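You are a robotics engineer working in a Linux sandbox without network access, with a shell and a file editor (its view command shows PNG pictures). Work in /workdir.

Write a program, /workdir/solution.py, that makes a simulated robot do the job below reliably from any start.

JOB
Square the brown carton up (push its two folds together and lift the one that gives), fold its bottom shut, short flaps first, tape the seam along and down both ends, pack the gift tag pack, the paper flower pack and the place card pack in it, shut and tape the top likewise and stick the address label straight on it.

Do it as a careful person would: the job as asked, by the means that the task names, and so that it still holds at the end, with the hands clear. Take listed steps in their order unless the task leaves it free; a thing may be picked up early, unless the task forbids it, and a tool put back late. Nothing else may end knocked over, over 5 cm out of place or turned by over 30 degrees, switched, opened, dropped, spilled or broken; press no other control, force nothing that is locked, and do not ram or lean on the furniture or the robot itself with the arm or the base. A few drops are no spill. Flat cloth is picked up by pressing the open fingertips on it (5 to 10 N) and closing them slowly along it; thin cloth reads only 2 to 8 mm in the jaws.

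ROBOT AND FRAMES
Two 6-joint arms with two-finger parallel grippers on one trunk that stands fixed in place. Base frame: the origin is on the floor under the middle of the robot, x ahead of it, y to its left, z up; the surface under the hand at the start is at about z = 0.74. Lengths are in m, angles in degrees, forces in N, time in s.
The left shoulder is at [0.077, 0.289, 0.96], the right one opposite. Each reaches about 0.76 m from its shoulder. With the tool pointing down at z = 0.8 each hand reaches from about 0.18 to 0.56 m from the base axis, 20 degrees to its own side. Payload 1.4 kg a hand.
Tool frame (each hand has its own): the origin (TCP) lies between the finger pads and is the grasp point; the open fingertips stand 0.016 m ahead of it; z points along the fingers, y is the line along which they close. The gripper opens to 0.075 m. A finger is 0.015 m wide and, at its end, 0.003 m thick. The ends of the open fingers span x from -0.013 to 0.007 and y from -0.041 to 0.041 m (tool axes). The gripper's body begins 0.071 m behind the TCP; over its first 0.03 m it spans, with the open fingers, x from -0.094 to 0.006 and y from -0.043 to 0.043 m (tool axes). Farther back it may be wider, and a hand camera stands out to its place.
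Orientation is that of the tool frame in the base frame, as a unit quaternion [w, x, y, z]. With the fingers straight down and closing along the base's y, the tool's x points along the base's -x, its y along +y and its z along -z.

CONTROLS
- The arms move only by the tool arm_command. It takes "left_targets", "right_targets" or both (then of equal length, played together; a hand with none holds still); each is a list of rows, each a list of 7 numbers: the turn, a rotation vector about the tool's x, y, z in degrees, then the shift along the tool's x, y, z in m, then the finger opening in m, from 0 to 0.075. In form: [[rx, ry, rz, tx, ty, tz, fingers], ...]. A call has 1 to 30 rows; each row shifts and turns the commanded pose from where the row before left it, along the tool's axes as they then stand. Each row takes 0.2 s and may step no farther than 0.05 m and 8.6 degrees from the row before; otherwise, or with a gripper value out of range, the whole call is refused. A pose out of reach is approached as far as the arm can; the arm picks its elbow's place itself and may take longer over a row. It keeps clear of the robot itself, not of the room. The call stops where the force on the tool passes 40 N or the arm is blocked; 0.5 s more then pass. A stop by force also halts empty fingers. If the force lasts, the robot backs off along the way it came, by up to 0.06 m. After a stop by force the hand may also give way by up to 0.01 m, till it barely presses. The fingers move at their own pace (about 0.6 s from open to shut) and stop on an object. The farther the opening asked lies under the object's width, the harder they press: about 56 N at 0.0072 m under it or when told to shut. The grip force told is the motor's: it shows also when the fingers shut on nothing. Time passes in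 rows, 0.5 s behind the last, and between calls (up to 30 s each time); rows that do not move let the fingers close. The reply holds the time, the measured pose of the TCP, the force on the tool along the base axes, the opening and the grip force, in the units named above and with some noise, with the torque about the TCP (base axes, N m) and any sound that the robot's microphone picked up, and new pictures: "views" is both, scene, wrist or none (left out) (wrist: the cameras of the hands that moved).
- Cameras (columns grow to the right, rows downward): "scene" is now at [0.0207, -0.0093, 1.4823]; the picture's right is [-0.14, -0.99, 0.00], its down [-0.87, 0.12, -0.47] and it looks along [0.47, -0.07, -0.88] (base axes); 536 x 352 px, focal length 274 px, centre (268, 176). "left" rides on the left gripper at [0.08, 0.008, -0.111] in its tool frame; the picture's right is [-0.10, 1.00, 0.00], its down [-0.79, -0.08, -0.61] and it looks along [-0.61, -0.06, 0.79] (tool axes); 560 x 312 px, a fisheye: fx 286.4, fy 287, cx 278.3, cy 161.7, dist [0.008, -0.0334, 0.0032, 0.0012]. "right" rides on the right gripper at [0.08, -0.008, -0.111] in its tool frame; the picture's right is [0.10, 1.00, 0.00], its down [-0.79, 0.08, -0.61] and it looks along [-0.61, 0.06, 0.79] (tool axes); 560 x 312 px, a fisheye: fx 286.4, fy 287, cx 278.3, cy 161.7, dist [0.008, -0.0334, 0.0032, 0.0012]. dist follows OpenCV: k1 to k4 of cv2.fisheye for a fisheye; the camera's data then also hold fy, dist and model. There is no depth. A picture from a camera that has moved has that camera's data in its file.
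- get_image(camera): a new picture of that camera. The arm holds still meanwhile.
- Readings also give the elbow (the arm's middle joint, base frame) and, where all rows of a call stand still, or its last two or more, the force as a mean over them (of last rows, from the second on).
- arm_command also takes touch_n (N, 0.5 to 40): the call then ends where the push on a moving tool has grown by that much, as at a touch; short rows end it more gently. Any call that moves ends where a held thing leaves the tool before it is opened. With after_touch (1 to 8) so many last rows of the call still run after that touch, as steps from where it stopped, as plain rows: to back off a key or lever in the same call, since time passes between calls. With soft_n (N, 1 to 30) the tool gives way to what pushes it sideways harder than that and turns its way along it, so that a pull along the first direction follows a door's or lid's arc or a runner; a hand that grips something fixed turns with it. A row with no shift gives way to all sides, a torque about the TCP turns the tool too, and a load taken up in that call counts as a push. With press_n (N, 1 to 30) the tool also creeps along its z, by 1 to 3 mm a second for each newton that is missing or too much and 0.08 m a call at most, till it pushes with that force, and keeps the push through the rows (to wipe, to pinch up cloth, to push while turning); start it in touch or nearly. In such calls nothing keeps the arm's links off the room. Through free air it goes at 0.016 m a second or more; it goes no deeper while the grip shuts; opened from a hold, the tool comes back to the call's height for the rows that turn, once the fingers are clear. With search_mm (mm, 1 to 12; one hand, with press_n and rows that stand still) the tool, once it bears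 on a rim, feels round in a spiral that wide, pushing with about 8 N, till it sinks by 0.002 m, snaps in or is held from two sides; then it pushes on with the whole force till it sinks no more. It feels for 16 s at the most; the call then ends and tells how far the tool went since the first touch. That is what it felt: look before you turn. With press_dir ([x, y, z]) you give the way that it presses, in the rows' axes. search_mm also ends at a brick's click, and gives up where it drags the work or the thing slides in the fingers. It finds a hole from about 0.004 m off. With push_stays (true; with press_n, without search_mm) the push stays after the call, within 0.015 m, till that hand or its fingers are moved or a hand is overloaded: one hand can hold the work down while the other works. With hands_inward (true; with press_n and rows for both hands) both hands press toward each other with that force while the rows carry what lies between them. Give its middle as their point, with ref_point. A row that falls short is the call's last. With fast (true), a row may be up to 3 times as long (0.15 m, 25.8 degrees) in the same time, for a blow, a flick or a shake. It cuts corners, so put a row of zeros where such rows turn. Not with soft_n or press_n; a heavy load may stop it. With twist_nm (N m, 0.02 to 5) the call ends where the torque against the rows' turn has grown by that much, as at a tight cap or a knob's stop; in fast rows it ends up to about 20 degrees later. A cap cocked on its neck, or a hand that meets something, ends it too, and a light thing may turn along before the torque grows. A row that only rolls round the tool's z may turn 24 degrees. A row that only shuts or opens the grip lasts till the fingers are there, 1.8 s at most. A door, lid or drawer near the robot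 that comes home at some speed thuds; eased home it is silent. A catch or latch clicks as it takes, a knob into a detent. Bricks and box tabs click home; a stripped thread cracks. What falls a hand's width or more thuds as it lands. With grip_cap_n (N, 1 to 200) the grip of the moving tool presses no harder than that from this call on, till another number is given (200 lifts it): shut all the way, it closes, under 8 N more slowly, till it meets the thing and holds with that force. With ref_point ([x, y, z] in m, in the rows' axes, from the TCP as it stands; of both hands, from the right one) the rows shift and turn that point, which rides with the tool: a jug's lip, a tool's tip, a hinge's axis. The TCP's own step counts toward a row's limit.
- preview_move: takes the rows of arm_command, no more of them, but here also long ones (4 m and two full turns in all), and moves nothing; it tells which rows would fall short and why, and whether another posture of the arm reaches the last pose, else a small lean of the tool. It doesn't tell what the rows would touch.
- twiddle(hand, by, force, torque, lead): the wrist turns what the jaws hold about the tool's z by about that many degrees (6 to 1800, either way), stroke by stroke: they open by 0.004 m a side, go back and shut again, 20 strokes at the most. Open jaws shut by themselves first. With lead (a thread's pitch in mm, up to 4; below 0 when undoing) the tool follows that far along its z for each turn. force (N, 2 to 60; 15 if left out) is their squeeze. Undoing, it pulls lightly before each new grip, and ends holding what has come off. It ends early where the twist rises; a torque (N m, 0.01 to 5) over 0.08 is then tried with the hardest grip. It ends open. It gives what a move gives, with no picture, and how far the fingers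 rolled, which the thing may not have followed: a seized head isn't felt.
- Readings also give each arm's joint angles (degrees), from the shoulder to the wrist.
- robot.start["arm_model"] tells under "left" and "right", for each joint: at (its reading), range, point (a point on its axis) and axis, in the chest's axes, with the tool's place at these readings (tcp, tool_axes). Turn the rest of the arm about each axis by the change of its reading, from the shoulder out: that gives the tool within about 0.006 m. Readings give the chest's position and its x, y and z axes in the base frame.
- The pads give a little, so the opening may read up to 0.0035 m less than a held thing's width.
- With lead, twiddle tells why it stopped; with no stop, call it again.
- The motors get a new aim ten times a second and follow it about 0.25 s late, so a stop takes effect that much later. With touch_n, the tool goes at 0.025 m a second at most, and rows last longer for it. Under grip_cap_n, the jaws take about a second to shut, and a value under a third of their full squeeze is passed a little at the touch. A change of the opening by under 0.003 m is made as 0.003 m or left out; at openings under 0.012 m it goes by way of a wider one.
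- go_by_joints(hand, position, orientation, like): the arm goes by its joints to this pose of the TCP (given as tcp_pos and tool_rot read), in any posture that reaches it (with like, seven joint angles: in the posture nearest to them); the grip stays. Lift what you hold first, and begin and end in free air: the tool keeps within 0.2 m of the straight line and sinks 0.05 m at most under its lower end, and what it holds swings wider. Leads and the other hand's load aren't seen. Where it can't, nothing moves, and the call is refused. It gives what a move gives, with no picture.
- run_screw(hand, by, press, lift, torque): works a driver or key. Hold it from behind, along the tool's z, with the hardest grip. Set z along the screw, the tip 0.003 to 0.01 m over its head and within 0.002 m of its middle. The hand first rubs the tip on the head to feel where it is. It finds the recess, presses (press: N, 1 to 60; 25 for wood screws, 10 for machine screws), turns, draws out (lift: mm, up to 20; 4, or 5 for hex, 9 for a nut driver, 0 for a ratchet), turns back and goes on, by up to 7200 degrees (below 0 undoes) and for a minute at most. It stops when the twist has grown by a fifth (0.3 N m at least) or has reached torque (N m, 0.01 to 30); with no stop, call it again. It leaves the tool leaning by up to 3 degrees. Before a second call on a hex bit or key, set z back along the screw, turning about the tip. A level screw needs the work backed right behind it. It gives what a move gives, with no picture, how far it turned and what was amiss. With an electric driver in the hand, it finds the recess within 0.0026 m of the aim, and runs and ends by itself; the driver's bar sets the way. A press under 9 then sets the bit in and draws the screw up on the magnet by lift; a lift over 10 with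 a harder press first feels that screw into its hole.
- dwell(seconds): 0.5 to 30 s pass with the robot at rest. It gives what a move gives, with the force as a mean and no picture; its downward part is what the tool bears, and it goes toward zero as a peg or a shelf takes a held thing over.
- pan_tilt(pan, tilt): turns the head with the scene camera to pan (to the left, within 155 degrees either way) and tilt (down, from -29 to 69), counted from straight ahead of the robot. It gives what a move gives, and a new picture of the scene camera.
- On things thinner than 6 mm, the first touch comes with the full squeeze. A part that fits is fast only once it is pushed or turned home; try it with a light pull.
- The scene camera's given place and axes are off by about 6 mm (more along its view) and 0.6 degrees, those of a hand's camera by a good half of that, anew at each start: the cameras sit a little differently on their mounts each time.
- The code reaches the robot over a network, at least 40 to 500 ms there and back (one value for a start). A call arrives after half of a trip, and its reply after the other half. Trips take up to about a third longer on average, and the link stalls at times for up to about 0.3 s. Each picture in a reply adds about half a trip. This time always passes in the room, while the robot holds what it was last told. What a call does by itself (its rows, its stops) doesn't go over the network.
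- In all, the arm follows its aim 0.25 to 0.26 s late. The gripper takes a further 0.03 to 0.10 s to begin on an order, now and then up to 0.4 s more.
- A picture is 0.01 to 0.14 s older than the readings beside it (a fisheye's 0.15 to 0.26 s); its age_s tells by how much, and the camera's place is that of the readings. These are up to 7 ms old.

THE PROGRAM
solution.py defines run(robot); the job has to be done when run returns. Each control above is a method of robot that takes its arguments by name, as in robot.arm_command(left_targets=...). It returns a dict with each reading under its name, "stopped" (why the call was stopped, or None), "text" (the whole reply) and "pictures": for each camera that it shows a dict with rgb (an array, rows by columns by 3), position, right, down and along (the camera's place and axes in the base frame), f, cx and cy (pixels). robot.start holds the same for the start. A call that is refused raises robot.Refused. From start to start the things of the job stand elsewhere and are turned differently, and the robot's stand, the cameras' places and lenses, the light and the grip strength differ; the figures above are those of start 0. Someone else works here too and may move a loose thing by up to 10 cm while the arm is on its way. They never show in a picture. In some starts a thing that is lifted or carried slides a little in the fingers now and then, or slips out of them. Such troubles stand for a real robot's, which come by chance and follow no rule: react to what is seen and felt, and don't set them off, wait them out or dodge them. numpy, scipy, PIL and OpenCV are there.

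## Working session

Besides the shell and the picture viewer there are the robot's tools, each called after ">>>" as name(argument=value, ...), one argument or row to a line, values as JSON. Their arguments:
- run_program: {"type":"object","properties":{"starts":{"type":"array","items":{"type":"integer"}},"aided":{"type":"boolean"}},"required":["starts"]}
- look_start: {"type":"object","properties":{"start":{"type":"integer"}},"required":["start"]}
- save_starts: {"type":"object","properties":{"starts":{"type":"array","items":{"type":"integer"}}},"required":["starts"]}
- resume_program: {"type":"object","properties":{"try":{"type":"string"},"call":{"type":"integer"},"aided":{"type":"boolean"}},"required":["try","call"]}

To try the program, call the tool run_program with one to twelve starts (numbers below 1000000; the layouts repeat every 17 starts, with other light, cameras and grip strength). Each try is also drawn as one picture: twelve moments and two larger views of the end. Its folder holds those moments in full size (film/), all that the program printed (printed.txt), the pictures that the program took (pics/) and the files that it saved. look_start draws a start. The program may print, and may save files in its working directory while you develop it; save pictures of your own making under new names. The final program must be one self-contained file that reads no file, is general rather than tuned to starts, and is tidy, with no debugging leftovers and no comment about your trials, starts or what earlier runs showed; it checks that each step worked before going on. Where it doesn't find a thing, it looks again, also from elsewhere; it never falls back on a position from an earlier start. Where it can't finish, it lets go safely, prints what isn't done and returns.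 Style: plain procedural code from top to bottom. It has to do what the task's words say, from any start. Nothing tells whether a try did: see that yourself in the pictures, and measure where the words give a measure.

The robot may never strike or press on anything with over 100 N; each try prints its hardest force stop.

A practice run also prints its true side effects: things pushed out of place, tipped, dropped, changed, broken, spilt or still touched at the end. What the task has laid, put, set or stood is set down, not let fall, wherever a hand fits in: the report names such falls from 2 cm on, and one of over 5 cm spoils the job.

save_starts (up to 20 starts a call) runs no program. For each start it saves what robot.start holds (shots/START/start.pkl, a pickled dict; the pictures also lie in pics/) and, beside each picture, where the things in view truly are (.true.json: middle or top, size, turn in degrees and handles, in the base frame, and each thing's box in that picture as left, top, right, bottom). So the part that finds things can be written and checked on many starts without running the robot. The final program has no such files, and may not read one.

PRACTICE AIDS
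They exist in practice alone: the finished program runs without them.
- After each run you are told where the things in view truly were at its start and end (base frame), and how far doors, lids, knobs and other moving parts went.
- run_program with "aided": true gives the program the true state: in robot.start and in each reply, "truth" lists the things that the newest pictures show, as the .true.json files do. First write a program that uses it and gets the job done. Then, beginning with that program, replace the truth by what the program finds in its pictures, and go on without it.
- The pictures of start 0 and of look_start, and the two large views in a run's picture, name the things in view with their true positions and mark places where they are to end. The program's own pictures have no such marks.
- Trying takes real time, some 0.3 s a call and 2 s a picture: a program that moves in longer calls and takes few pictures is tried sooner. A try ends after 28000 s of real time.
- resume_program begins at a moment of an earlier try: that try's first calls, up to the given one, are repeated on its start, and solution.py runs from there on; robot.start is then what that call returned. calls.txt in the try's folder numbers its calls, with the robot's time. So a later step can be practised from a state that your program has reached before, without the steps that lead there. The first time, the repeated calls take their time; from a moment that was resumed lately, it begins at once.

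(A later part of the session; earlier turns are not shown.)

View /workdir/pics/a.png

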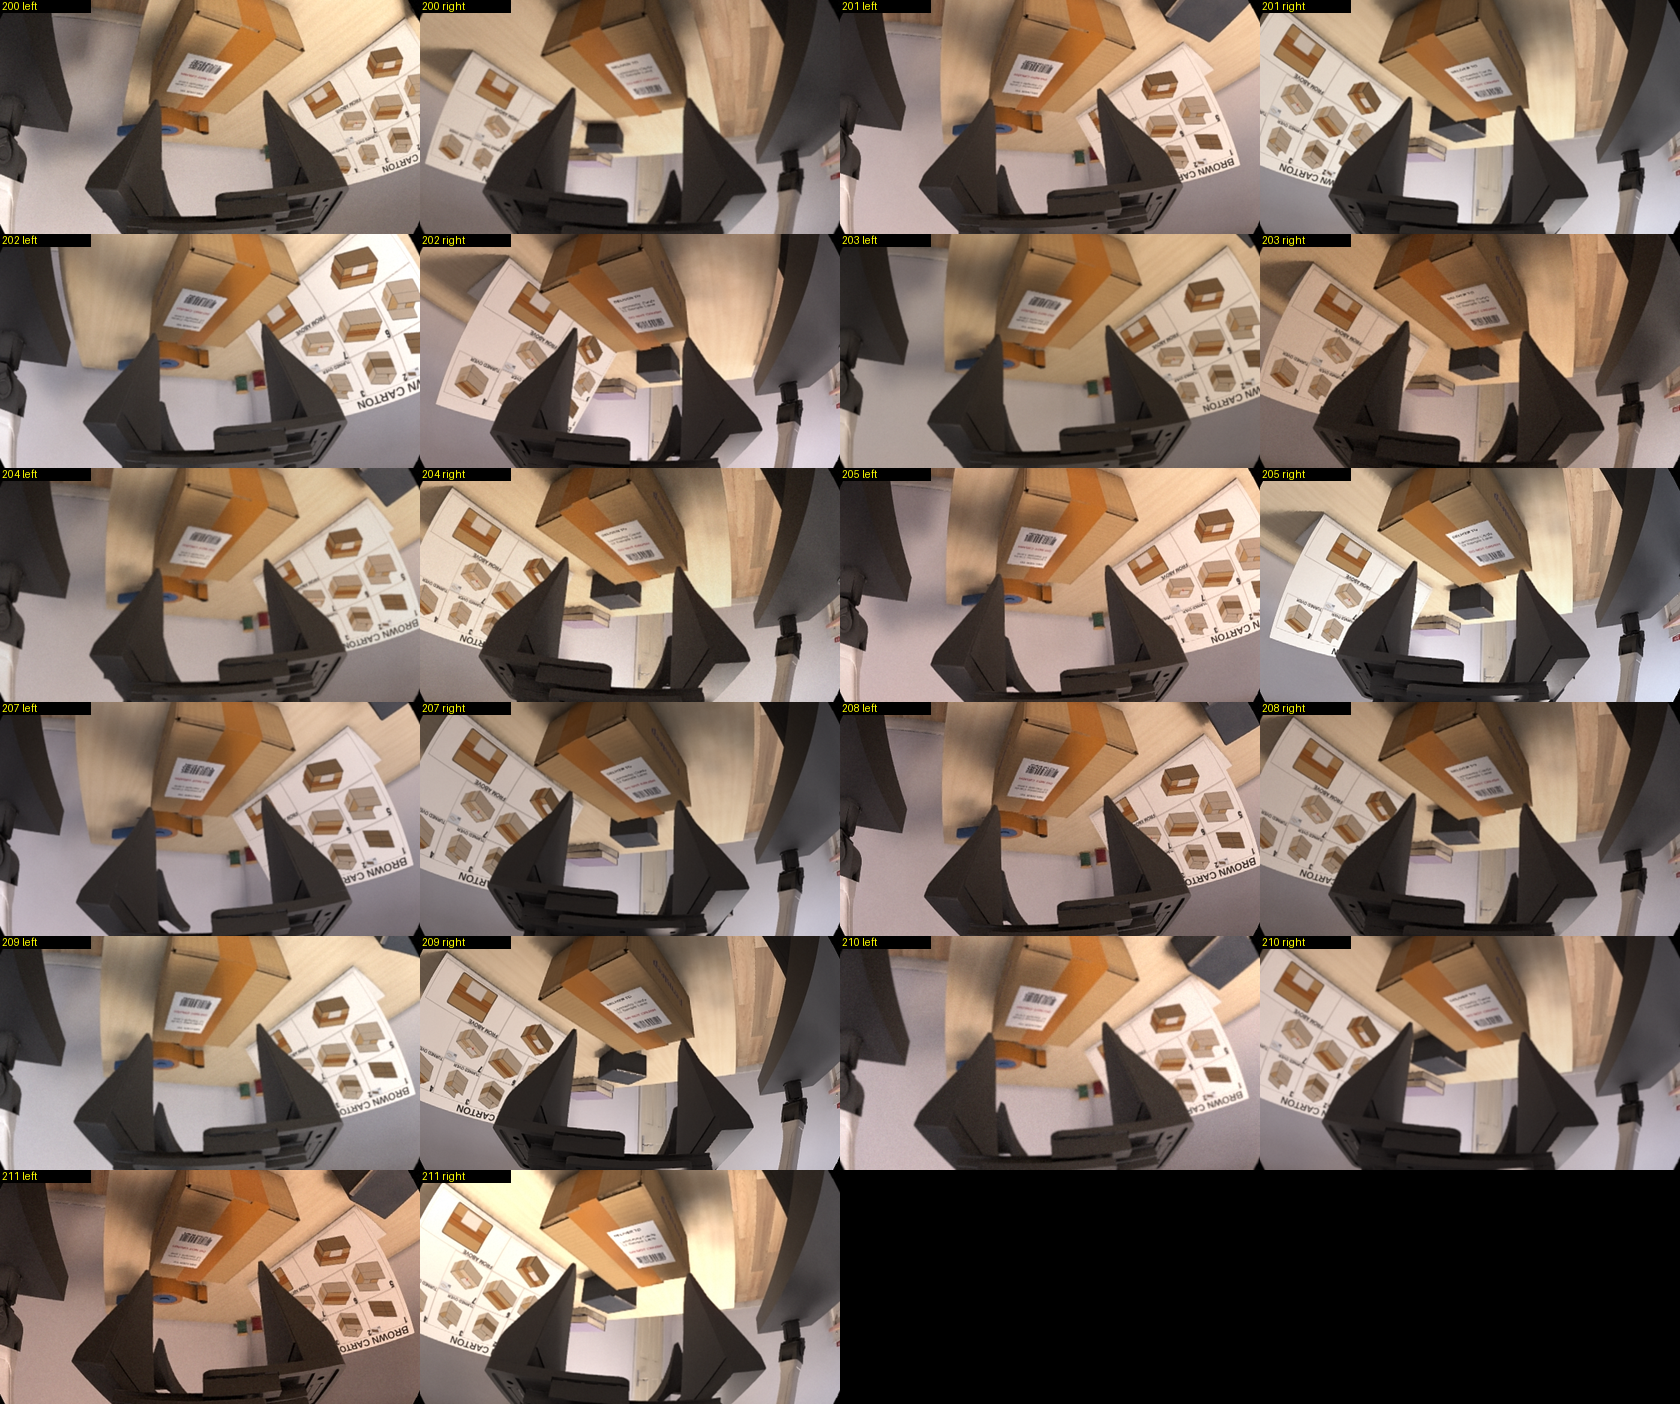

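```bash
cd /workdir; cat src/k_run.py; cat dev/mk.sh; ls dev; ls runs | tail -60 | tr '\n' ' '
```

```text
# ---------------------------------------------------------------- the job

TAPING = [('taping one half of the %s', tape_right_half), ('turning the carton round for the %s', half_turn),
          ('taping the other half of the %s', tape_right_half)]
JOB = [('finding the things', calibrate),
       ('finding the packs', find_packs),
       ('laying the tape gun ready', park_gun),
       ('easing the creases', ease_creases),
       ('squaring the carton', square),
       ('standing it bottom up', stand_up),
       ('folding the bottom shut', fold_shut),
       *((words % 'bottom', step) for words, step in TAPING),
       ('tipping the carton over', tip_over),
       ('standing it on its bottom', stand_up),
       ('spreading the top flaps', open_up),
       *(('packing the ' + name, pack, name) for name in PACKS),
       ('looking the packed carton over', watch),
       ('folding the top shut', fold_shut),
       *((words % 'top', step) for words, step in TAPING),
       ('sticking the label on', stick_label),
       ('putting the tape gun back', put_gun_back)]


def clear_hands():
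    """After a trouble: draws the hands back from whatever they are near, and sets down what the right one still holds."""
    aim_as_told()
    play({'right': S['told']['right'][None]}, hold=7)
    if gap('right') < 0.015:
        if S['held']['right'] == 'gun':
            ROOM['gun'] = [(flat(pose('right')[0], TABLE) + X * 0.1, np.eye(3), vec(0.2, 0.2, 0.09))]
        S['held']['right'] = None
    for h in HANDS:
        if not S['held'][h]:
            fingers(h, max(S['grip'][h], 0.015))
        p, R = pose(h)
        if S['held'][h] != 'gun' and room_gap(h, joints(h)) < 0.03:
            go(**{h: [(p - R[:, 2] * 0.04 + Z * 0.04, R, [])]}, step=0.015)
    if S['held']['right'] == 'gun':
        at, axes = roller()
        if axes[2, 2] < 0.7:
            aside = vec(at[0], min(at[1], S['parking'][1] + 0.04), at[2] + 0.06)
            go(right=[gun_goal(at + vec(0, -0.01, 0.06), axes), gun_goal(aside, axes)], step=0.02)
            swing_gun(*lying(S['parking'], 0.045))
        lay_gun(S['parking'])
    elif S['held']['right']:
        set_back(S['held']['right'])


def insist(words, step, *arguments):
    """Does a step. After a trouble it finds out how things stand and takes the step up again. Tells whether it worked."""
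    for S['attempt'] in range(4):
        try:
            if S['attempt']:
                clear_hands()
                if 'carton' in WHERE:
                    travel(**AWAY)
                    watch(turns=(-30, -15, 0, 15, 30), enough=0.7, trust=0)
            step(*arguments)
            done(words)  #dev
            return True
        except Trouble as trouble:
            print('Trouble in %s: %s' % (words, trouble))
            troubled()  #dev
    return False


def withdraw():
    clear_hands()
    if S['held']['left']:
        label_back()
    travel(grip=0.075, **AWAY)


def run(robot):
    begin(robot)
    steps = list(JOB)
    while steps and insist(*steps[0]):
        steps.pop(0)
    WHERE.pop('carton', None)
    insist('taking the hands away', withdraw)
    print('Not done: ' + '; '.join(step[0] for step in steps) + '.' if steps else 'The job is done.')
#!/bin/bash
# mk.sh [X.py] [RUNDIR CALL]: dev build; mk.sh final: clean build
cd /workdir
if [ "$1" = final ]; then cat src/?_*.py | grep -v "#dev$" > solution.py; python3 -m py_compile solution.py && date; exit; fi
cat src/?_*.py dev/y_dev.py dev/diag.py dev/common.py > solution.py; [ -n "$1" ] && [ "$1" != - ] && cat dev/$1 >> solution.py
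python3 - "$2" "$3" >> solution.py <<'PY'
import sys,glob,pickle,base64
if sys.argv[1]:
    call=int(sys.argv[2])
    f=open(glob.glob('/workdir/runs/%s*'%sys.argv[1])[0]+'/state.pkl','rb'); st=None
    while True:
        try: n,*s=pickle.load(f)
        except EOFError: break
        if n==call: st=s
    assert st is not None
    print('\nRESUME_CALL=%d\nRESUME=%r'%(call,base64.b64encode(pickle.dumps(st))))
else: print('\nRESUME_CALL=0\nRESUME=None')
PY
cat dev/z_dev.py >> solution.py; python3 -m py_compile solution.py && date
b.sh
c1.py
c2.py
c3.py
cam.py
common.py
diag.py
dq.py
dry.py
dv.py
e1.py
e2.py
e3.py
e4.py
e5.py
e6.py
e7.py
ed.py
f1.py
f2.py
f3.py
f4.py
geo.py
job.py
kin.py
l1.py
lay.pkl
lay.py
lg.py
lib0.py
mk.sh
mont.py
mot.py
off.py
p1.py
p2.py
p3.py
p4.py
p5.py
proxy.py
q1.py
q2.py
q3.py
q4.py
r1.py
r2.py
r3.py
r4.py
r5.py
r6.py
s1.py
s2.py
s3.py
s4.py
s5.py
sph.py
sv.py
t1.py
t2.py
t3.py
t4.py
t5.py
v.py
x1.py
x10.py
x11.py
x2.py
x3.py
x4.py
x5.py
x6.py
x7.py
x8.py
x9.py
y_dev.py
z_dev.py
090_start58 090_start62 090_start66 090_start67 091_start66 092_start66 093_start62 094_start63 094_start68 094_start71 094_start72 094_start75 094_start77 094_start78 094_start84 095_start77 096_start77 097_start77 098_start77 099_start66 099_start77 099_start78 099_start84 100_start102 100_start103 100_start105 100_start106 100_start108 100_start110 100_start111 100_start112 100_start114 100_start115 100_start116 100_start117 101_start117 102_start120 102_start122 102_start123 102_start125 102_start127 102_start128 102_start129 102_start131 102_start132 102_start134 102_start135 102_start149 103_start200 103_start201 103_start202 103_start203 103_start204 103_start205 103_start206 103_start207 103_start208 103_start209 103_start210 103_start211 
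```

```bash
cd /workdir; cat dev/y_dev.py dev/z_dev.py dev/off.py; cat src/c_move.py; grep -n "def topple_gun" -A32 src/i_tape.py; grep -n "def drag" -A22 src/*.py
```

```text
def heard(reply):
    return [w.strip() for line in reply['text'].split('\n') if line.startswith('heard:') for w in line[6:].split(',')]


import pickle as _pk, base64 as _b64
np.set_printoptions(precision=4, suppress=True, linewidth=200)
TRUTH = {}


class Proxy:
    """Dev only: counts and logs calls, keeps the program's state before each of them."""

    def __init__(self, robot):
        self.r = robot
        self.start = robot.start
        self.n = RESUME_CALL
        TRUTH.update({t['name']: t for t in robot.start.get('truth', [])})

    def keep(self):
        st = {k: v for k, v in S.items() if k not in ('robot', 'reply')}
        with open('state.pkl', 'ab') as f:
            _pk.dump((self.n, st, ROOM, TRUTH, WHERE), f)

    def __getattr__(self, name):
        f = getattr(self.r, name)
        if name == 'Refused':
            return f

        def call(**kw):
            self.keep()
            r = f(**kw)
            self.n += 1
            TRUTH.update({t['name']: t for t in r.get('truth', [])})
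            import sys
            fr = sys._getframe(1); tags = []
            while fr:
                tags.append('%s:%d' % (fr.f_code.co_name, fr.f_lineno)); fr = fr.f_back
            with open('log.pkl', 'ab') as g:
                _pk.dump(dict(n=self.n, name=name, kw=kw, tags=tags, aim=dict(S.get('aim', {})), errors=dict(S.get('errors', {})), reply={k: v for k, v in r.items() if k != 'pictures'},
                              pics={c: {a: b for a, b in p.items() if a != 'rgb'} for c, p in r.get('pictures', {}).items()}), g)
            odd = [l for l in r['text'].split('\n') if not l.startswith(('t:', 'left_', 'right_', 'chest', 'head', 'left joints', 'right joints', 'pictures', 'stops so far', 'heard'))]
            if odd and name == 'arm_command' and not r['stopped']:
                print('  #%d' % self.n, [t for t in tags[:6] if t.split(':')[0] not in ('call', 'play', 'go', 'travel')][:2], ' | '.join(odd)[:150])
            return r
        return call


_begin, _run = begin, run


def begin(robot):
    _begin(robot)
    if RESUME:
        st, room, tr, wh = _pk.loads(_b64.b64decode(RESUME))
        S.update(st); ROOM.update(room); WHERE.update(wh); TRUTH.update({**tr, **TRUTH})


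def run(robot):
    p = Proxy(robot)
    try:
        _run(p)
    except Exception as e:
        import traceback
        print('EXC', repr(e)[:130], [(f.name, f.lineno) for f in traceback.extract_tb(e.__traceback__)][1:6])
    p.keep()

import json, glob, pickle, os, time
for _f in sorted(glob.glob('/workdir/src/?_*.py')): exec(compile(open(_f).read(),_f,'exec'))
from PIL import Image
np.set_printoptions(precision=4, suppress=True, linewidth=200)
def reset():
    S.clear(); ROOM.clear(); WHERE.clear()
    S.update(errors=dict.fromkeys(HANDS,AS_READ), held=dict.fromkeys(HANDS), guesses=[], colours={}, mount={c: np.zeros(6) for c in ('scene',)+HANDS}, grip=dict.fromkeys(HANDS,0.075), sounds=[]); S['gun stance']='flat'
reset()
def rd(n): return '/workdir/runs/'+n if os.path.isdir('/workdir/runs/'+n) else glob.glob('/workdir/runs/%s*'%n)[0]
def readlog(n):
    f=open(rd(n)+'/log.pkl','rb'); L=[]
    while True:
        try: L.append(pickle.load(f))
        except EOFError: break
    for a,b in zip(L,L[1:]): b['reply']={**{k:v for k,v in a['reply'].items() if k!='truth'},**b['reply']}
    files={}
    for g in sorted(glob.glob(rd(n)+'/pics/*.png')):
        b=os.path.basename(g)
        if not b.startswith('000_'): files.setdefault(b[:-4].split('_')[1],[]).append(g)
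    for c in files:
        E=[e for e in L if c in e['pics']]
        for e,g in zip(E[::-1],files[c][::-1]): e['pics'][c]['file']=g
    return L
def picof(e,c=None):
    c=c or list(e['pics'])[0]
    p=dict(e['pics'][c]); p['rgb']=np.asarray(Image.open(p['file']).convert('RGB'))
    return develop(c,dict(e['reply'],pictures={c:p}))
def truth(e): return {t['name']:t for t in e['reply'].get('truth',[])}
def stateat(n,call):
    f=open(rd(n)+'/state.pkl','rb')
    while True:
        k,st,room,tr,*wh=pickle.load(f)
        if k==call:
            S.update(st); ROOM.clear(); ROOM.update(room)
            if wh: WHERE.clear(); WHERE.update(wh[0])
            return tr
def save(im,n='a'): Image.fromarray(np.ascontiguousarray(im)).save('/workdir/pics/%s.png'%n)
def overlay(pic,parts,sc=1,edges=None,col=(0,255,0)):
    im=cv2.resize(pic['rgb'],None,fx=sc,fy=sc,interpolation=cv2.INTER_CUBIC).copy()
    t=np.linspace(0,1,9)[:,None]
    for _,c in parts:
        for a,b in rim_edges(pic,c):
            px=(np.clip(project(pic,c[a]*t+c[b]*(1-t)),-2000,2000)+0.5)*sc-0.5
            cv2.polylines(im,[np.round(px*8).astype(np.int32)],False,col,1,cv2.LINE_AA,3)
    if edges is not None:
        for p in edges[2]: cv2.circle(im,tuple(np.round((p+0.5)*sc-0.5).astype(int).tolist()),1,(255,0,255),-1)
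    return im
def tile(ims,cols):
    h=max(i.shape[0] for i in ims); w=max(i.shape[1] for i in ims)
    M=np.zeros((h*((len(ims)+cols-1)//cols),w*cols,3),np.uint8)
    for k,i in enumerate(ims): M[k//cols*h:k//cols*h+i.shape[0],k%cols*w:k%cols*w+i.shape[1]]=i if i.ndim==3 else i[...,None]
    return M
if os.path.exists('/workdir/pics/a.png'): os.remove('/workdir/pics/a.png')
if os.path.exists('/workdir/dev/lay.pkl'): LAY=pickle.load(open('/workdir/dev/lay.pkl','rb'))
def heard(reply):
    return [w.strip() for line in reply['text'].split('\n') if line.startswith('heard:') for w in line[6:].split(',')]


# ---------------------------------------------------------------- moving

def call(control, **arguments):
    try:
        S['reply'] = {**S['reply'], **getattr(S['robot'], control)(**arguments)}
    except S['robot'].Refused as refusal:
        raise Trouble(str(refusal))
    return S['reply']


def joints(h, reply=None):
    reply = reply or S['reply']
    w, x, y, z = reply[h + '_tool_rot']
    return ik(h, vec(*reply[h + '_tcp_pos']), Rotation.from_quat([x, y, z, w]).as_matrix(), AS_READ)


def pose(h):
    """Where the tool is."""
    return fk(h, joints(h))


def gap(h):
    return S['reply'][h + '_finger_gap']


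def lag(h, q):
    """How far the tool is from where these joint angles put it, in cm or in pairs of degrees."""
    (p, R), (P, Q) = pose(h), fk(h, q)
    return max(100 * np.linalg.norm(P - p), np.linalg.norm(rotvec(R.T @ Q)) / 2)


def take_as_told(h):
    S['told'][h] = joints(h)
    S['aim'][h] = (*pose(h), [])


def restate(h):
    """Rows are steps from the commanded pose. This sets that pose outright."""
    p, R = fk(h, S['told'][h], AS_READ)
    call('go_by_joints', hand=h, position=p.tolist(), orientation=np.roll(Rotation.from_matrix(R).as_quat(), 1).tolist(),
         like=S['reply'][h + '_joint angles'])


def anchor(h):
    if lag(h, S['told'][h]) > 1:
        take_as_told(h)
        restate(h)


def after_stop(why, rows):
    """A stop drops the orders of both hands, so they are given again.

    It is no trouble if a soft arm counts as blocked though it has come to its last row."""
    arrived = 'blocked' in why and 'row %d ' % rows in why and all(lag(h, S['told'][h]) < 6 for h in HANDS if h in why)
    if not arrived:
        for h in HANDS:
            take_as_told(h)
    for h in HANDS[::-1]:
        restate(h)
    print('B' if arrived else '', end='')  #dev
    if not arrived:
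        raise Trouble(why)


def unhurried(ways):
    """Adds rows where a step is too long, and where an elbow is near the stretch: there the arm has to go slowly."""
    ways = {h: np.vstack([S['told'][h], way]) for h, way in ways.items()}
    strain = np.max([np.abs(np.diff(2.4 / np.sin(np.radians(np.maximum(way[:, 2] - 14, 14) / 2)))) for way in ways.values()]
                    + [strides(h, way, 0.0495, 8.5) for h, way in ways.items()], 0)
    at = np.concatenate([k + np.arange(1, n + 1) / n for k, n in enumerate(strain.astype(int) + 1)])
    return {h: np.column_stack([np.interp(at, range(len(way)), joint) for joint in way.T]) for h, way in ways.items()}


def play(ways, grips=None, hold=0, **options):
    """Sends joint angles as rows, the same number for each hand."""
    ways = {h: np.vstack([way, *[way[-1:]] * hold]) for h, way in unhurried(ways).items()}
    S['grip'].update(grips or {})
    for first in range(0, max(len(way) for way in ways.values()), 30):
        for h, way in ways.items():
            p, R = fk(h, np.vstack([S['told'][h], way[first:first + 30]]), AS_READ)
            back = np.swapaxes(R[:-1], 1, 2)
            options[h + '_targets'] = np.column_stack([rotvec(back @ R[1:]), np.einsum('nij,nj->ni', back, np.diff(p, axis=0)),
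                                                       np.full(len(back), S['grip'][h])]).tolist()
        reply = call('arm_command', **options)
        S['sounds'] += heard(reply)  #dev
        S['told'].update({h: way[:first + 30][-1] for h, way in ways.items()})
        if reply['stopped'] or ('out of reach' in reply['text'] and any(lag(h, S['told'][h]) > 3 for h in ways)):
            after_stop(reply['stopped'] or 'a move is out of reach', len(back))


def within_reach(h, p, R, pivot, low=JOINT_LOW, high=JOINT_HIGH):
    """Joint angles inside their ranges for a pose; where need be, the tool leans about the pivot."""
    def wrong(q):
        P, Q = fk(h, q)
        return np.r_[(P + Q @ pivot - p - R @ pivot) * 3000, rotvec(R.T @ Q)]
    q = ik(h, p, R)
    if np.all((low <= q) & (q <= high)):
        return q
    return least_squares(wrong, np.clip(q, low + 0.1, high - 0.1), bounds=(low, high), xtol=1e-5, ftol=1e-5).x


def order_for(h, p, R, loads):
    """The joint angles to ask for, so that the tool stands at p and R and exerts the loads (force, point in its own axes)."""
    def bend(q):
        P, Q = fk(h, q)
        return np.degrees(joint_torques(h, q, [(f, P + Q @ at) for f, at in loads]) / JOINT_STIFFNESS)
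    first = bend(np.clip(ik(h, p, R), JOINT_LOW, JOINT_HIGH))
    q = within_reach(h, p, R, loads[0][1] if loads else NOTHING, JOINT_LOW - np.minimum(first, 0), JOINT_HIGH - np.maximum(first, 0))
    return np.clip(q + bend(q), JOINT_LOW - 1, JOINT_HIGH + 1)


def tip(p, R, force=NOTHING):
    """The goal that has the fingertips at p, pushing with that force."""
    return p - R @ TIP, R, [(force, TIP)]


def go(step=0.03, grip=None, hold=0, **ways):
    """Moves the hands in straight lines through their lists of (p, R, loads)."""
    orders = {h: [] for h in ways}
    for k in range(max(len(way) for way in ways.values())):
        ends = {h: (S['aim'][h], way[min(k, len(way) - 1)]) for h, way in ways.items()}
        count = max(1, math.ceil(max(np.linalg.norm(b[0] - a[0]) for a, b in ends.values()) / step - 1e-6))
        while True:
            part = {}
            for h, (a, b) in ends.items():
                v = rotvec(a[1].T @ b[1])
                part[h] = [order_for(h, a[0] + (b[0] - a[0]) * t, a[1] @ turn(v * t),
                                     [(f * (1 - t), at) for f, at in a[2]] + [(f * t, at) for f, at in b[2]])
                           for t in np.arange(1, count + 1) / count]
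            worst = max(strides(h, [(orders[h] or [S['told'][h]])[-1]] + part[h], 0.048, min(8.3, 420 * step)).max() for h in ways)
            if worst <= 1:
                break
            if count > 80:
                raise Trouble('a move is out of reach')
            count = max(count + 1, math.ceil(count * worst))
        for h in ways:
            orders[h] += part[h]
            S['aim'][h] = ends[h][1]
    play({h: np.array(orders[h]) for h in ways}, None if grip is None else dict.fromkeys(ways, grip), hold)


def fingers(h, opening, hold=2, squeeze=200):
    play({h: S['told'][h][None]}, {h: opening}, hold, grip_cap_n=squeeze)


def let_go(h, opening):
    S['held'][h] = None
    fingers(h, opening)


def travel(grip=None, but=(), **goals):
    """Takes the hands through free air to their (p, R, loads), together where they can."""
    for h in goals:
        anchor(h)
    now, end = dict(S['told']), {h: order_for(h, *goal) for h, goal in goals.items()}
    plans = []
    if len(goals) == 2:
        ways = {h: free_way(h, now[h], end[h], but=but) for h in HANDS}
        if all(way is not None for way in ways.values()):
            count = max(len(way) for way in ways.values())
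            ways = {h: way[np.minimum(np.arange(count), len(way) - 1)] for h, way in ways.items()}
            if lack(arm_gap(ways), 0.05).max() < 0.012:
                plans = [ways]
    for order in (list(goals), list(goals)[::-1]):
        if not plans:
            stands = dict(now)
            for h in order:
                plans.append({h: free_way(h, now[h], end[h], stands[OTHER[h]], but)})
                stands[h] = end[h]
            if any(way is None for ways in plans for way in ways.values()):
                plans = []
    if not plans:
        raise Trouble('no free way for the hand')
    for ways in plans:
        play({h: way[1:] for h, way in ways.items()}, None if grip is None else dict.fromkeys(ways, grip))
        S['aim'].update({h: goals[h] for h in ways})


def aim_as_told():
    S['aim'] = {h: (*fk(h, S['told'][h]), []) for h in HANDS}


def both(goal, stages, **options):
    """Moves both hands through the goals that goal(h, *stage) gives."""
    go(**{h: [goal(h, *stage) for stage in stages] for h in HANDS}, **options)


def drag(h, R, start, end):
    """Slides a thing over the table under the fingertips, which press on a point of its top."""
    pull = 3 * unit(end - start + 1e-6 * X)
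    go(**{h: [tip(start + Z * 0.012, R)]}, step=0.02)
    go(**{h: [tip(start, R, -Z * down) for down in (0, 5, 11)]}, step=0.007)
    go(**{h: [tip(start + (end - start) * t, R, pull - Z * 11) for t in (0.05, 1)]}, step=0.016)
    go(**{h: [tip(end + Z * 0.003, R, pull / 2), tip(end + Z * 0.05, R)]}, step=0.02)


def fingertips(h):
    p, R = pose(h)
    return p + R @ TIP


def begin(robot):
    for known in (S, WHERE, ROOM):
        known.clear()
    S.update(robot=robot, reply=robot.start, told={}, aim={}, colours={}, guesses=[], errors=dict.fromkeys(HANDS, AS_READ))
    S.update(held=dict.fromkeys(HANDS), mount=dict.fromkeys(('scene',) + HANDS, np.zeros(6)))
    S['grip'], S['gun stance'] = {h: min(gap(h), 0.075) for h in HANDS}, 'flat'
    S['sounds'] = []  #dev
    for h in HANDS:
        take_as_told(h)
98:def topple_gun(v):
99-    """Pushes the gun that stands on its roll over onto its flat side. The fingertips rise with the roll's face."""
100-    def goal(R, out, up):
101-        return tip(flat(v, TABLE + up) - way * (0.027 + finger_stands_out(R, way, 0.02) + out), R)
102-
103-    def handiness(R):
104-        return min(8, ease('right', goal(R, 0.02, 0.068), 0.0), leeway(ik('right', *goal(R, -0.06, 0.116)[:2]))) + 3 * R[:, 2] @ way
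105-    way = -rot(Z, v[2]) @ Y
106-    R = max((aimed(azimuth, tilt, roll) for tilt in (55, 40, 20) for azimuth in range(-120, 31, 15) for roll in (0, 90, -90)),
107-            key=handiness)
108-    travel(grip=0.0, right=goal(R, 0.03, 0.13))
109-    go(right=[goal(R, 0.02, 0.068)], step=0.02)
110-    go(right=[goal(R, -0.045, 0.114), goal(R, -0.06, 0.116), goal(R, -0.03, 0.17)], step=0.01)
111-
112-
113-def roll_gun_over():
114-    """Turns the upturned gun over in the hand till it leans toward its flat side, and lets it sink there."""
115-    carry_gun(parking_place())
116-    take_gun([ROLLING_GRIP])
117-    axes = rot(Z, -12) @ rot(Y, 43) @ rot(X, 124)
118-    place = vec(0.47, -0.51, TABLE + 0.063) - axes @ (GUN_MIDDLE + GUN_MIDDLE - ROLL)
119-    swing_gun(place + Z * 0.025, axes)
120-    go(right=[gun_goal(place, axes)], step=0.008)
121-    let_go('right', 0.06)
122-    p, R = pose('right')
123-    go(right=[(p - R[:, 2] * 0.06, R, []), (p - R[:, 2] * 0.07 + Z * 0.06, R, [])], step=0.012)
124-    ROOM['gun'] = [(vec(0.45, -0.55, TABLE), np.eye(3), vec(0.12, 0.12, 0.11))]
125-
126-
127-def drag_gun(to):
128-    """Slides the gun a part of the way to a place, under the fingertips."""
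129-    def handiness(R):
130-        q = np.array([ik('right', *tip(p, R)[:2]) for p in (start + Z * 0.05, start, end)])
src/c_move.py:190:def drag(h, R, start, end):
src/c_move.py-191-    """Slides a thing over the table under the fingertips, which press on a point of its top."""
src/c_move.py-192-    pull = 3 * unit(end - start + 1e-6 * X)
src/c_move.py-193-    go(**{h: [tip(start + Z * 0.012, R)]}, step=0.02)
src/c_move.py-194-    go(**{h: [tip(start, R, -Z * down) for down in (0, 5, 11)]}, step=0.007)
src/c_move.py-195-    go(**{h: [tip(start + (end - start) * t, R, pull - Z * 11) for t in (0.05, 1)]}, step=0.016)
src/c_move.py-196-    go(**{h: [tip(end + Z * 0.003, R, pull / 2), tip(end + Z * 0.05, R)]}, step=0.02)
src/c_move.py-197-
src/c_move.py-198-
src/c_move.py-199-def fingertips(h):
src/c_move.py-200-    p, R = pose(h)
src/c_move.py-201-    return p + R @ TIP
src/c_move.py-202-
src/c_move.py-203-
src/c_move.py-204-def begin(robot):
src/c_move.py-205-    for known in (S, WHERE, ROOM):
src/c_move.py-206-        known.clear()
src/c_move.py-207-    S.update(robot=robot, reply=robot.start, told={}, aim={}, colours={}, guesses=[], errors=dict.fromkeys(HANDS, AS_READ))
src/c_move.py-208-    S.update(held=dict.fromkeys(HANDS), mount=dict.fromkeys(('scene',) + HANDS, np.zeros(6)))
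src/c_move.py-209-    S['grip'], S['gun stance'] = {h: min(gap(h), 0.075) for h in HANDS}, 'flat'
src/c_move.py-210-    S['sounds'] = []  #dev
src/c_move.py-211-    for h in HANDS:
src/c_move.py-212-        take_as_told(h)
--
src/i_tape.py:127:def drag_gun(to):
src/i_tape.py-128-    """Slides the gun a part of the way to a place, under the fingertips."""
src/i_tape.py-129-    def handiness(R):
src/i_tape.py-130-        q = np.array([ik('right', *tip(p, R)[:2]) for p in (start + Z * 0.05, start, end)])
src/i_tape.py-131-        return min(20, 5 * leeway(q), 1000 * room_gap('right', q, 0.0, ['gun']).min()) - 10 * R[2, 2]
src/i_tape.py-132-    S.setdefault('gun home', WHERE['gun'])
src/i_tape.py-133-    start, way = flat(WHERE['gun'], GUN_HEIGHT + 0.027), flat(to - WHERE['gun'])
src/i_tape.py-134-    end = start + unit(way) * min(0.12, np.linalg.norm(way))
src/i_tape.py-135-    R = max((aimed(azimuth, tilt) for tilt in (0, 15, 30, 45) for azimuth in range(-90, 31, 15)), key=handiness)
src/i_tape.py-136-    travel(grip=0.0, right=tip(start + Z * 0.05, R))
src/i_tape.py-137-    drag('right', R, start, end)
src/i_tape.py-138-    note('gun', WHERE['gun'] + end - start)
src/i_tape.py-139-
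src/i_tape.py-140-
src/i_tape.py-141-def sight_gun(pic, seen, reach, turns):
src/i_tape.py-142-    """Adds what a picture shows to the place and the score of each stance, and notes the gun in the best one."""
src/i_tape.py-143-    def model(v):
src/i_tape.py-144-        return placed(gun_parts(stance, (pic['at'] - flat(v, GUN_HEIGHT)) @ rot(Z, v[2])), v)
src/i_tape.py-145-    if 'carton' in WHERE:
src/i_tape.py-146-        pic['free'] *= paint(pic, carton_model(WHERE['carton'])) == 0
src/i_tape.py-147-    for stance, (guess, score) in seen.items():
src/i_tape.py-148-        v, sure = sight(model, pic, guess, reach, turns, 0)
src/i_tape.py-149-        if sure and v[0] < 0.74:
```

```bash
cd /workdir; cat src/d_see.py; for d in runs/09[0-9]_* runs/10[0-2]_*; do n=${d##*start}; if [ $((n%17)) = 2 ]; then echo $d; ls $d | tr '\n' ' '; fi; done; for d in runs/0[78]*; do n=${d##*start}; if [ $((n%17)) = 2 ]; then echo $d; fi; done
```

```text
# ---------------------------------------------------------------- seeing

def project(pic, points):
    """The pixels of points of the base frame."""
    c = (points - pic['at']) @ pic['axes']
    if pic.get('model') != 'fisheye':
        return (pic['cx'], pic['cy']) + pic['f'] * c[..., :2] / np.maximum(c[..., 2:], 1e-3)
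    r = np.linalg.norm(c[..., :2], axis=-1, keepdims=True) + 1e-12
    angle = np.minimum(np.arctan2(r, c[..., 2:]), 1.45)
    bent = angle * np.polyval([*pic['dist'][::-1], 1], angle ** 2)
    return (pic['cx'], pic['cy']) + (pic['f'], pic['fy']) * c[..., :2] * bent / r


def sample(image, pixels):
    """The image at these pixels; 0 outside it."""
    pixels = np.asarray(pixels, np.float32)
    grid = pixels.reshape(-1, pixels.shape[-2], 2)
    return cv2.remap(image, grid, None, cv2.INTER_LINEAR, borderMode=cv2.BORDER_CONSTANT).reshape(pixels.shape[:-1] + image.shape[2:])


def camera_pose(pic, errors, mount):
    """Where a camera truly is, given the errors of its arm and of its mount (degrees, mm)."""
    at, axes = vec(*pic['position']), frame(pic['along'], vec(*pic['right']))
    at, axes = at + axes @ mount[3:] / 1000, axes @ turn(mount[:3])
    if pic['camera'] in HANDS:
        h = pic['camera']
        (p0, R0), (p1, R1) = fk(h, pic['joints'][h], AS_READ), fk(h, pic['joints'][h], errors[h])
        at, axes = p1 + R1 @ R0.T @ (at - p0), R1 @ R0.T @ axes
    return {'at': at, 'axes': axes}


def hand_parts(h, q, opening):
    p, R = fk(h, q)
    root, end = block(vec(-0.0445, 0.015, -0.071), vec(0.101, 0.03, 0)), block(vec(-0.0015, 0.0015, 0.016), vec(0.015, 0.003, 0))
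    finger = np.vstack([root[:4], end[:4]]) + Y * opening / 2
    return [(None, p + c @ R.T) for c in (finger, finger * (1, -1, 1), block(vec(-0.045, 0, -0.075), vec(0.1, 0.1, 0.02)))]


def card_colour(pic, colours):
    """How a camera shows the flat carton; before that is found, how it shows the warmest part of the table's middle."""
    known = 'flat carton' in WHERE
    middle, half = (flat(WHERE['flat carton']), 0.07) if known else (vec(0.42, -0.2, 0), 0.2)
    pixels = project(pic, middle + np.stack(np.meshgrid(*[np.linspace(-half, half, 30)] * 2, [TABLE]), -1).reshape(-1, 3))
    seen = sample(colours, pixels)[sample(pic['free'], pixels) > 0.99]
    if len(seen) < 20:
        raise Trouble('a camera does not show the carton')
    return np.median(seen[seen[:, 0] >= np.percentile(seen[:, 0], 20 if known else 70)], 0)


def develop(camera, reply):
    """A reply's picture with its camera's true pose, its colours as against the carton's, and where the robot hides the room."""
    pic = dict(reply['pictures'][camera], camera=camera, joints={h: joints(h, reply) for h in HANDS}, maps={})
    pic.update(camera_pose(pic, S['errors'], S['mount'][camera]))
    r, g, b = np.moveaxis(np.log(pic['rgb'].astype(np.float32) + 8), -1, 0)
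    colours = np.dstack([r - b, g - (r + b) / 2 - 0.13 * (r - b), (r + g + b) / 3])
    if camera in HANDS:
        hidden = paint(pic, hand_parts(camera, pic['joints'][camera], reply[camera + '_finger_gap']))
    else:
        hidden = paint(pic, [(None, block(vec(0.1, 0, 0.89), vec(0.1, 0.82, 0.02)))])
    hidden = cv2.dilate(hidden, np.ones((9, 9)))
    for h in set(HANDS) - {camera}:
        middles, radii = balls(h, pic['joints'][h], load=False)
        depths = (middles - pic['at']) @ pic['axes'][:, 2]
        for pixel, radius, depth in zip(project(pic, middles), radii, depths):
            if depth > 0.06 and np.abs(pixel - (pic['cx'], pic['cy'])).max() < 330:
                cv2.circle(hidden, pixel.astype(int).tolist(), int(pic['f'] * radius / depth), 1, -1)
    pic['free'] = (hidden == 0).astype(np.float32)
    if camera not in S['colours']:
        S['colours'][camera] = card_colour(pic, colours)
    pic['warm'], pic['green'], pic['light'] = np.moveaxis(colours - S['colours'][camera], -1, 0)
    return pic


def look(camera):
    return develop(camera, call('get_image', camera=camera))


def colour_map(pic, colour):
    """Per pixel: 1 where it has that colour, -1 where it has not, 0 where that cannot be told."""
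    if colour not in pic['maps']:
        warm, green, light = pic['warm'], pic['green'], pic['light']
        tests = {'brown': lambda: [(warm + 0.13) / 0.11, (green + 0.1) / 0.04],
                 'pink': lambda: [(-green - 0.065) / 0.04, (warm + 0.56) / 0.08],
                 'green': lambda: [(green - 0.05) / 0.025, (warm + 0.8) / 0.1, (-0.05 - warm) / 0.1, (246.0 - pic['rgb'][..., 0]) / 5],
                 'blue': lambda: [(-1.26 * warm - 2 * green - 0.86) / 0.12, (warm + 1.4) / 0.1],
                 'navy': lambda: [(-warm - 0.85) / 0.2],
                 'grey': lambda: [(warm + 0.85) / 0.2, (-warm - 0.36) / 0.08],
                 'orange': lambda: [(warm - 0.2) / 0.2],
                 'black': lambda: [(np.percentile(light, 80) - light - 0.6) / 0.2, (-warm - 0.36) / 0.08],
                 'white': lambda: [(light - np.percentile(light, 80) + 0.5) / 0.3, (-warm - 0.39) / 0.08]}[colour]()
        known = pic['free'] if colour in ('black', 'white') else pic['free'] * np.clip((light + 1.8) / 0.4, 0, 1)
        if colour in ('pink', 'green'):
            known = known * (pic['rgb'][..., 1] < 250)
        pic['maps'][colour] = (np.clip(np.min(tests, 0), -1, 1) * known).astype(np.float32)
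    return pic['maps'][colour]


def rim_edges(pic, corners):
    """Those edges of a prism that form its outline in a picture, as pairs of corner numbers."""
    n = len(corners) // 2
    i, j = np.arange(n), (np.arange(n) + 1) % n
    a, b, c = np.array([np.r_[i, 0, n], np.r_[j, 1, n + 1], np.r_[i + n, 2, n + 2]])
    normals = np.cross(corners[b] - corners[a], corners[c] - corners[a])
    faces = ((pic['at'] - corners[a]) * normals).sum(1) * ((corners[a] - corners.mean(0)) * normals).sum(1) > 0
    edges = np.column_stack([np.r_[i, i + n, j], np.r_[j, j + n, j + n]])
    return edges[np.r_[faces[:n] != faces[n], faces[:n] != faces[n + 1], faces[:n] != faces[j]]]


def paint(pic, parts):
    """An image that holds, for each pixel, the number of the last of the parts (colour, corners) to cover it, from 1 on."""
    image = np.zeros(pic['rgb'].shape[:2], np.uint8)
    t = np.linspace(0, 1, 5)[:, None, None]
    for number, (_, corners) in enumerate(parts, 1):
        ends = corners[rim_edges(pic, corners)]
        pixels = np.clip(project(pic, ends[:, 0] * t + ends[:, 1] * (1 - t)).reshape(-1, 2), -2000, 2000)
        if len(pixels):
            cv2.fillConvexPoly(image, cv2.convexHull(np.round(pixels * 8).astype(np.int32)), number, shift=3)
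    return image


def outline(pic, parts, reach):
    """Points on the parts' outlines (as weights of their corners), the outward normals, and where the picture has the edge."""
    image = paint(pic, parts).astype(np.float32)
    corners = np.vstack([c for _, c in parts])
    kinds = np.array([None] + [colour for colour, _ in parts])
    offsets = np.arange(-reach - 3, reach + 4)
    found, first, count = [], 0, 0
    for colour, own in parts:
        for a, b in rim_edges(pic, own) + first if colour else ():
            n = min(40, int(np.linalg.norm(np.diff(project(pic, corners[[a, b]]), axis=0)) / 4))
            if n == 0:
                continue
            weights = np.zeros((n, len(corners)))
            weights[:, b] = (np.arange(n) + 0.5) / n
            weights[:, a] = 1 - weights[:, b]
            points = weights @ corners
            pixels = project(pic, points)
            along = project(pic, points + 0.01 * (corners[b] - corners[a])) - pixels
            normals = along[:, ::-1] * (1, -1) / (np.linalg.norm(along, axis=1, keepdims=True) + 1e-9)
            normals *= np.sign(((pixels - project(pic, points + 0.01 * (own.mean(0) - points))) * normals).sum(1))[:, None]
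            inner, outer = (kinds[np.round(sample(image, np.round(pixels + k * normals))).astype(int)] for k in (-1.0, 2.5))
            profile = sample(colour_map(pic, colour), pixels[:, None] + offsets[:, None] * normals[:, None])
            shown = (inner == colour) & (outer != colour) & (np.abs(profile[:, [reach, reach + 6]]).min(1) > 0.05)
            sums = np.cumsum(profile, 1)
            steps = (2 * sums[:, 3:-3] - sums[:, :-6] - sums[:, 6:]) / 3
            best = np.argmax(steps - 0.5 * (offsets[3:-3] / reach) ** 2, 1)
            rows = np.arange(n)
            window = profile[rows[:, None], best[:, None] + np.arange(1, 7)]
            high, low = window[:, :2].max(1), window[:, 4:].min(1)
            shift = offsets[best] + 0.5 + np.clip((window - low[:, None]) / np.maximum(high - low, 0.5)[:, None], 0, 1).sum(1)
            good = (inner == colour) & (outer != colour) & (steps[rows, best] > 1.1)
            count += (shown | good).sum()
            found.append((weights[good], normals[good], (pixels + shift[:, None] * normals)[good]))
        first += len(own)
    return [np.vstack(f) for f in zip(*found or [(np.zeros((0, len(corners))), np.zeros((0, 2)), np.zeros((0, 2)))])] + [count]


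def misses(pic, parts, edges):
    weights, normals, pixels = edges[:3]
    return ((project(pic, weights @ np.vstack([c for _, c in parts])) - pixels) * normals).sum(1)


def fit(pics, model, guess, spread, reaches=(12, 8, 5, 3, 3)):
    """Lays a model's outline on the pictures. Returns its numbers and the share of the outline that fits.

    The cameras never agree exactly, so each of several pictures may shift by a few pixels."""
    count = len(guess)
    slack = [0.7 if pic['camera'] == 'scene' else 2.0 for pic in pics[:None if len(pics) > 1 else 0]]
    guess, spread = np.r_[guess, np.zeros(2 * len(slack))], np.r_[spread, np.repeat(slack, 2)]

    def shifted(x):
        return [dict(pic, cx=pic['cx'] + dx, cy=pic['cy'] + dy) for pic, (dx, dy) in zip(pics, x[count:].reshape(-1, 2))] or pics

    def residuals(x):
        parts = model(x[:count])
        return np.concatenate([misses(pic, parts, e) for pic, e in zip(shifted(x), edges)])
    x = guess.copy()
    for reach in reaches:
        edges = [outline(pic, model(x[:count]), reach) for pic in shifted(x)]
        r = residuals(x)
        J = np.column_stack([residuals(x + d) - r for d in np.diag(spread) * 0.01]) * 100
        step = np.zeros(len(x))
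        for _ in range(6):
            w = 0.25 / (1 + ((r + J @ step) / (reach / 4)) ** 2) ** 2 / (reach / 3) ** 2
            step = -np.linalg.solve(J.T @ (J * w[:, None]) + np.eye(len(x)), J.T @ (w * r) + (x - guess) / spread)
        x = x + step * spread
    return x[:count], (np.abs(r + J @ step) < 1.2).sum() / max(20, sum(e[3] for e in edges))


def search(pic, model, guess, reach, turns):
    """Shifts and turns a model (x, y, turn, ...) to where a picture's colours match it best. Returns its numbers and the match, up to 1."""
    cell, best = 0.003, (guess, -1.0)
    corners = np.vstack([c for _, c in model(guess)])
    half = int(np.linalg.norm(corners[:, :2] - guess[:2], axis=1).max() / cell + np.ptp(corners[:, 2]) / cell) + 6
    n = int(reach / cell) + 1
    steps = np.arange(-half - n, half + n + 1) * cell
    pixels = project(pic, np.stack(np.meshgrid(guess[0] + steps, guess[1] + steps, corners[:, 2].mean(), indexing='ij'), -1)[:, :, 0])
    colours = {colour for colour, _ in model(guess)} - {None}
    maps = {colour: sample(colour_map(pic, colour), pixels) for colour in colours}
    for more in turns:
        numbers = np.r_[guess[:2], guess[2] + more, guess[3:]]
        parts = model(numbers)
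        image = np.round(sample(paint(pic, parts), np.round(pixels[n:-n, n:-n]))).astype(int)
        kinds = np.array(['room'] + [colour for colour, _ in parts])[image]
        match = 0
        for colour in colours:
            inside = (kinds == colour).astype(np.float32)
            ring = cv2.dilate(inside, np.ones((9, 9))) * (kinds == 'room')
            pattern = (inside / (inside.sum() + 1) - 0.5 * ring / (ring.sum() + 1)).astype(np.float32)
            whole, sure = (cv2.matchTemplate(m, pattern, cv2.TM_CCORR) for m in (maps[colour], np.maximum(maps[colour], 0)))
            match = match + np.minimum((whole + 0.5) / 2, 1.5 * sure) / len(colours)
        if match.max() > best[1]:
            numbers[:2] += (np.array(np.unravel_index(match.argmax(), match.shape)) - n) * cell
            best = (numbers, match.max())
    return best
runs/090_start53
calls.txt film film.png log.pkl pics printed.txt solution.py state.pkl runs/077_start36
runs/078_start2
runs/086_start2
```

>>> save_starts(
  starts=[206],
)

```text
shots/206: start.pkl, pics/000_scene.true.json, pics/000_right.true.json, pics/000_left.true.json
```

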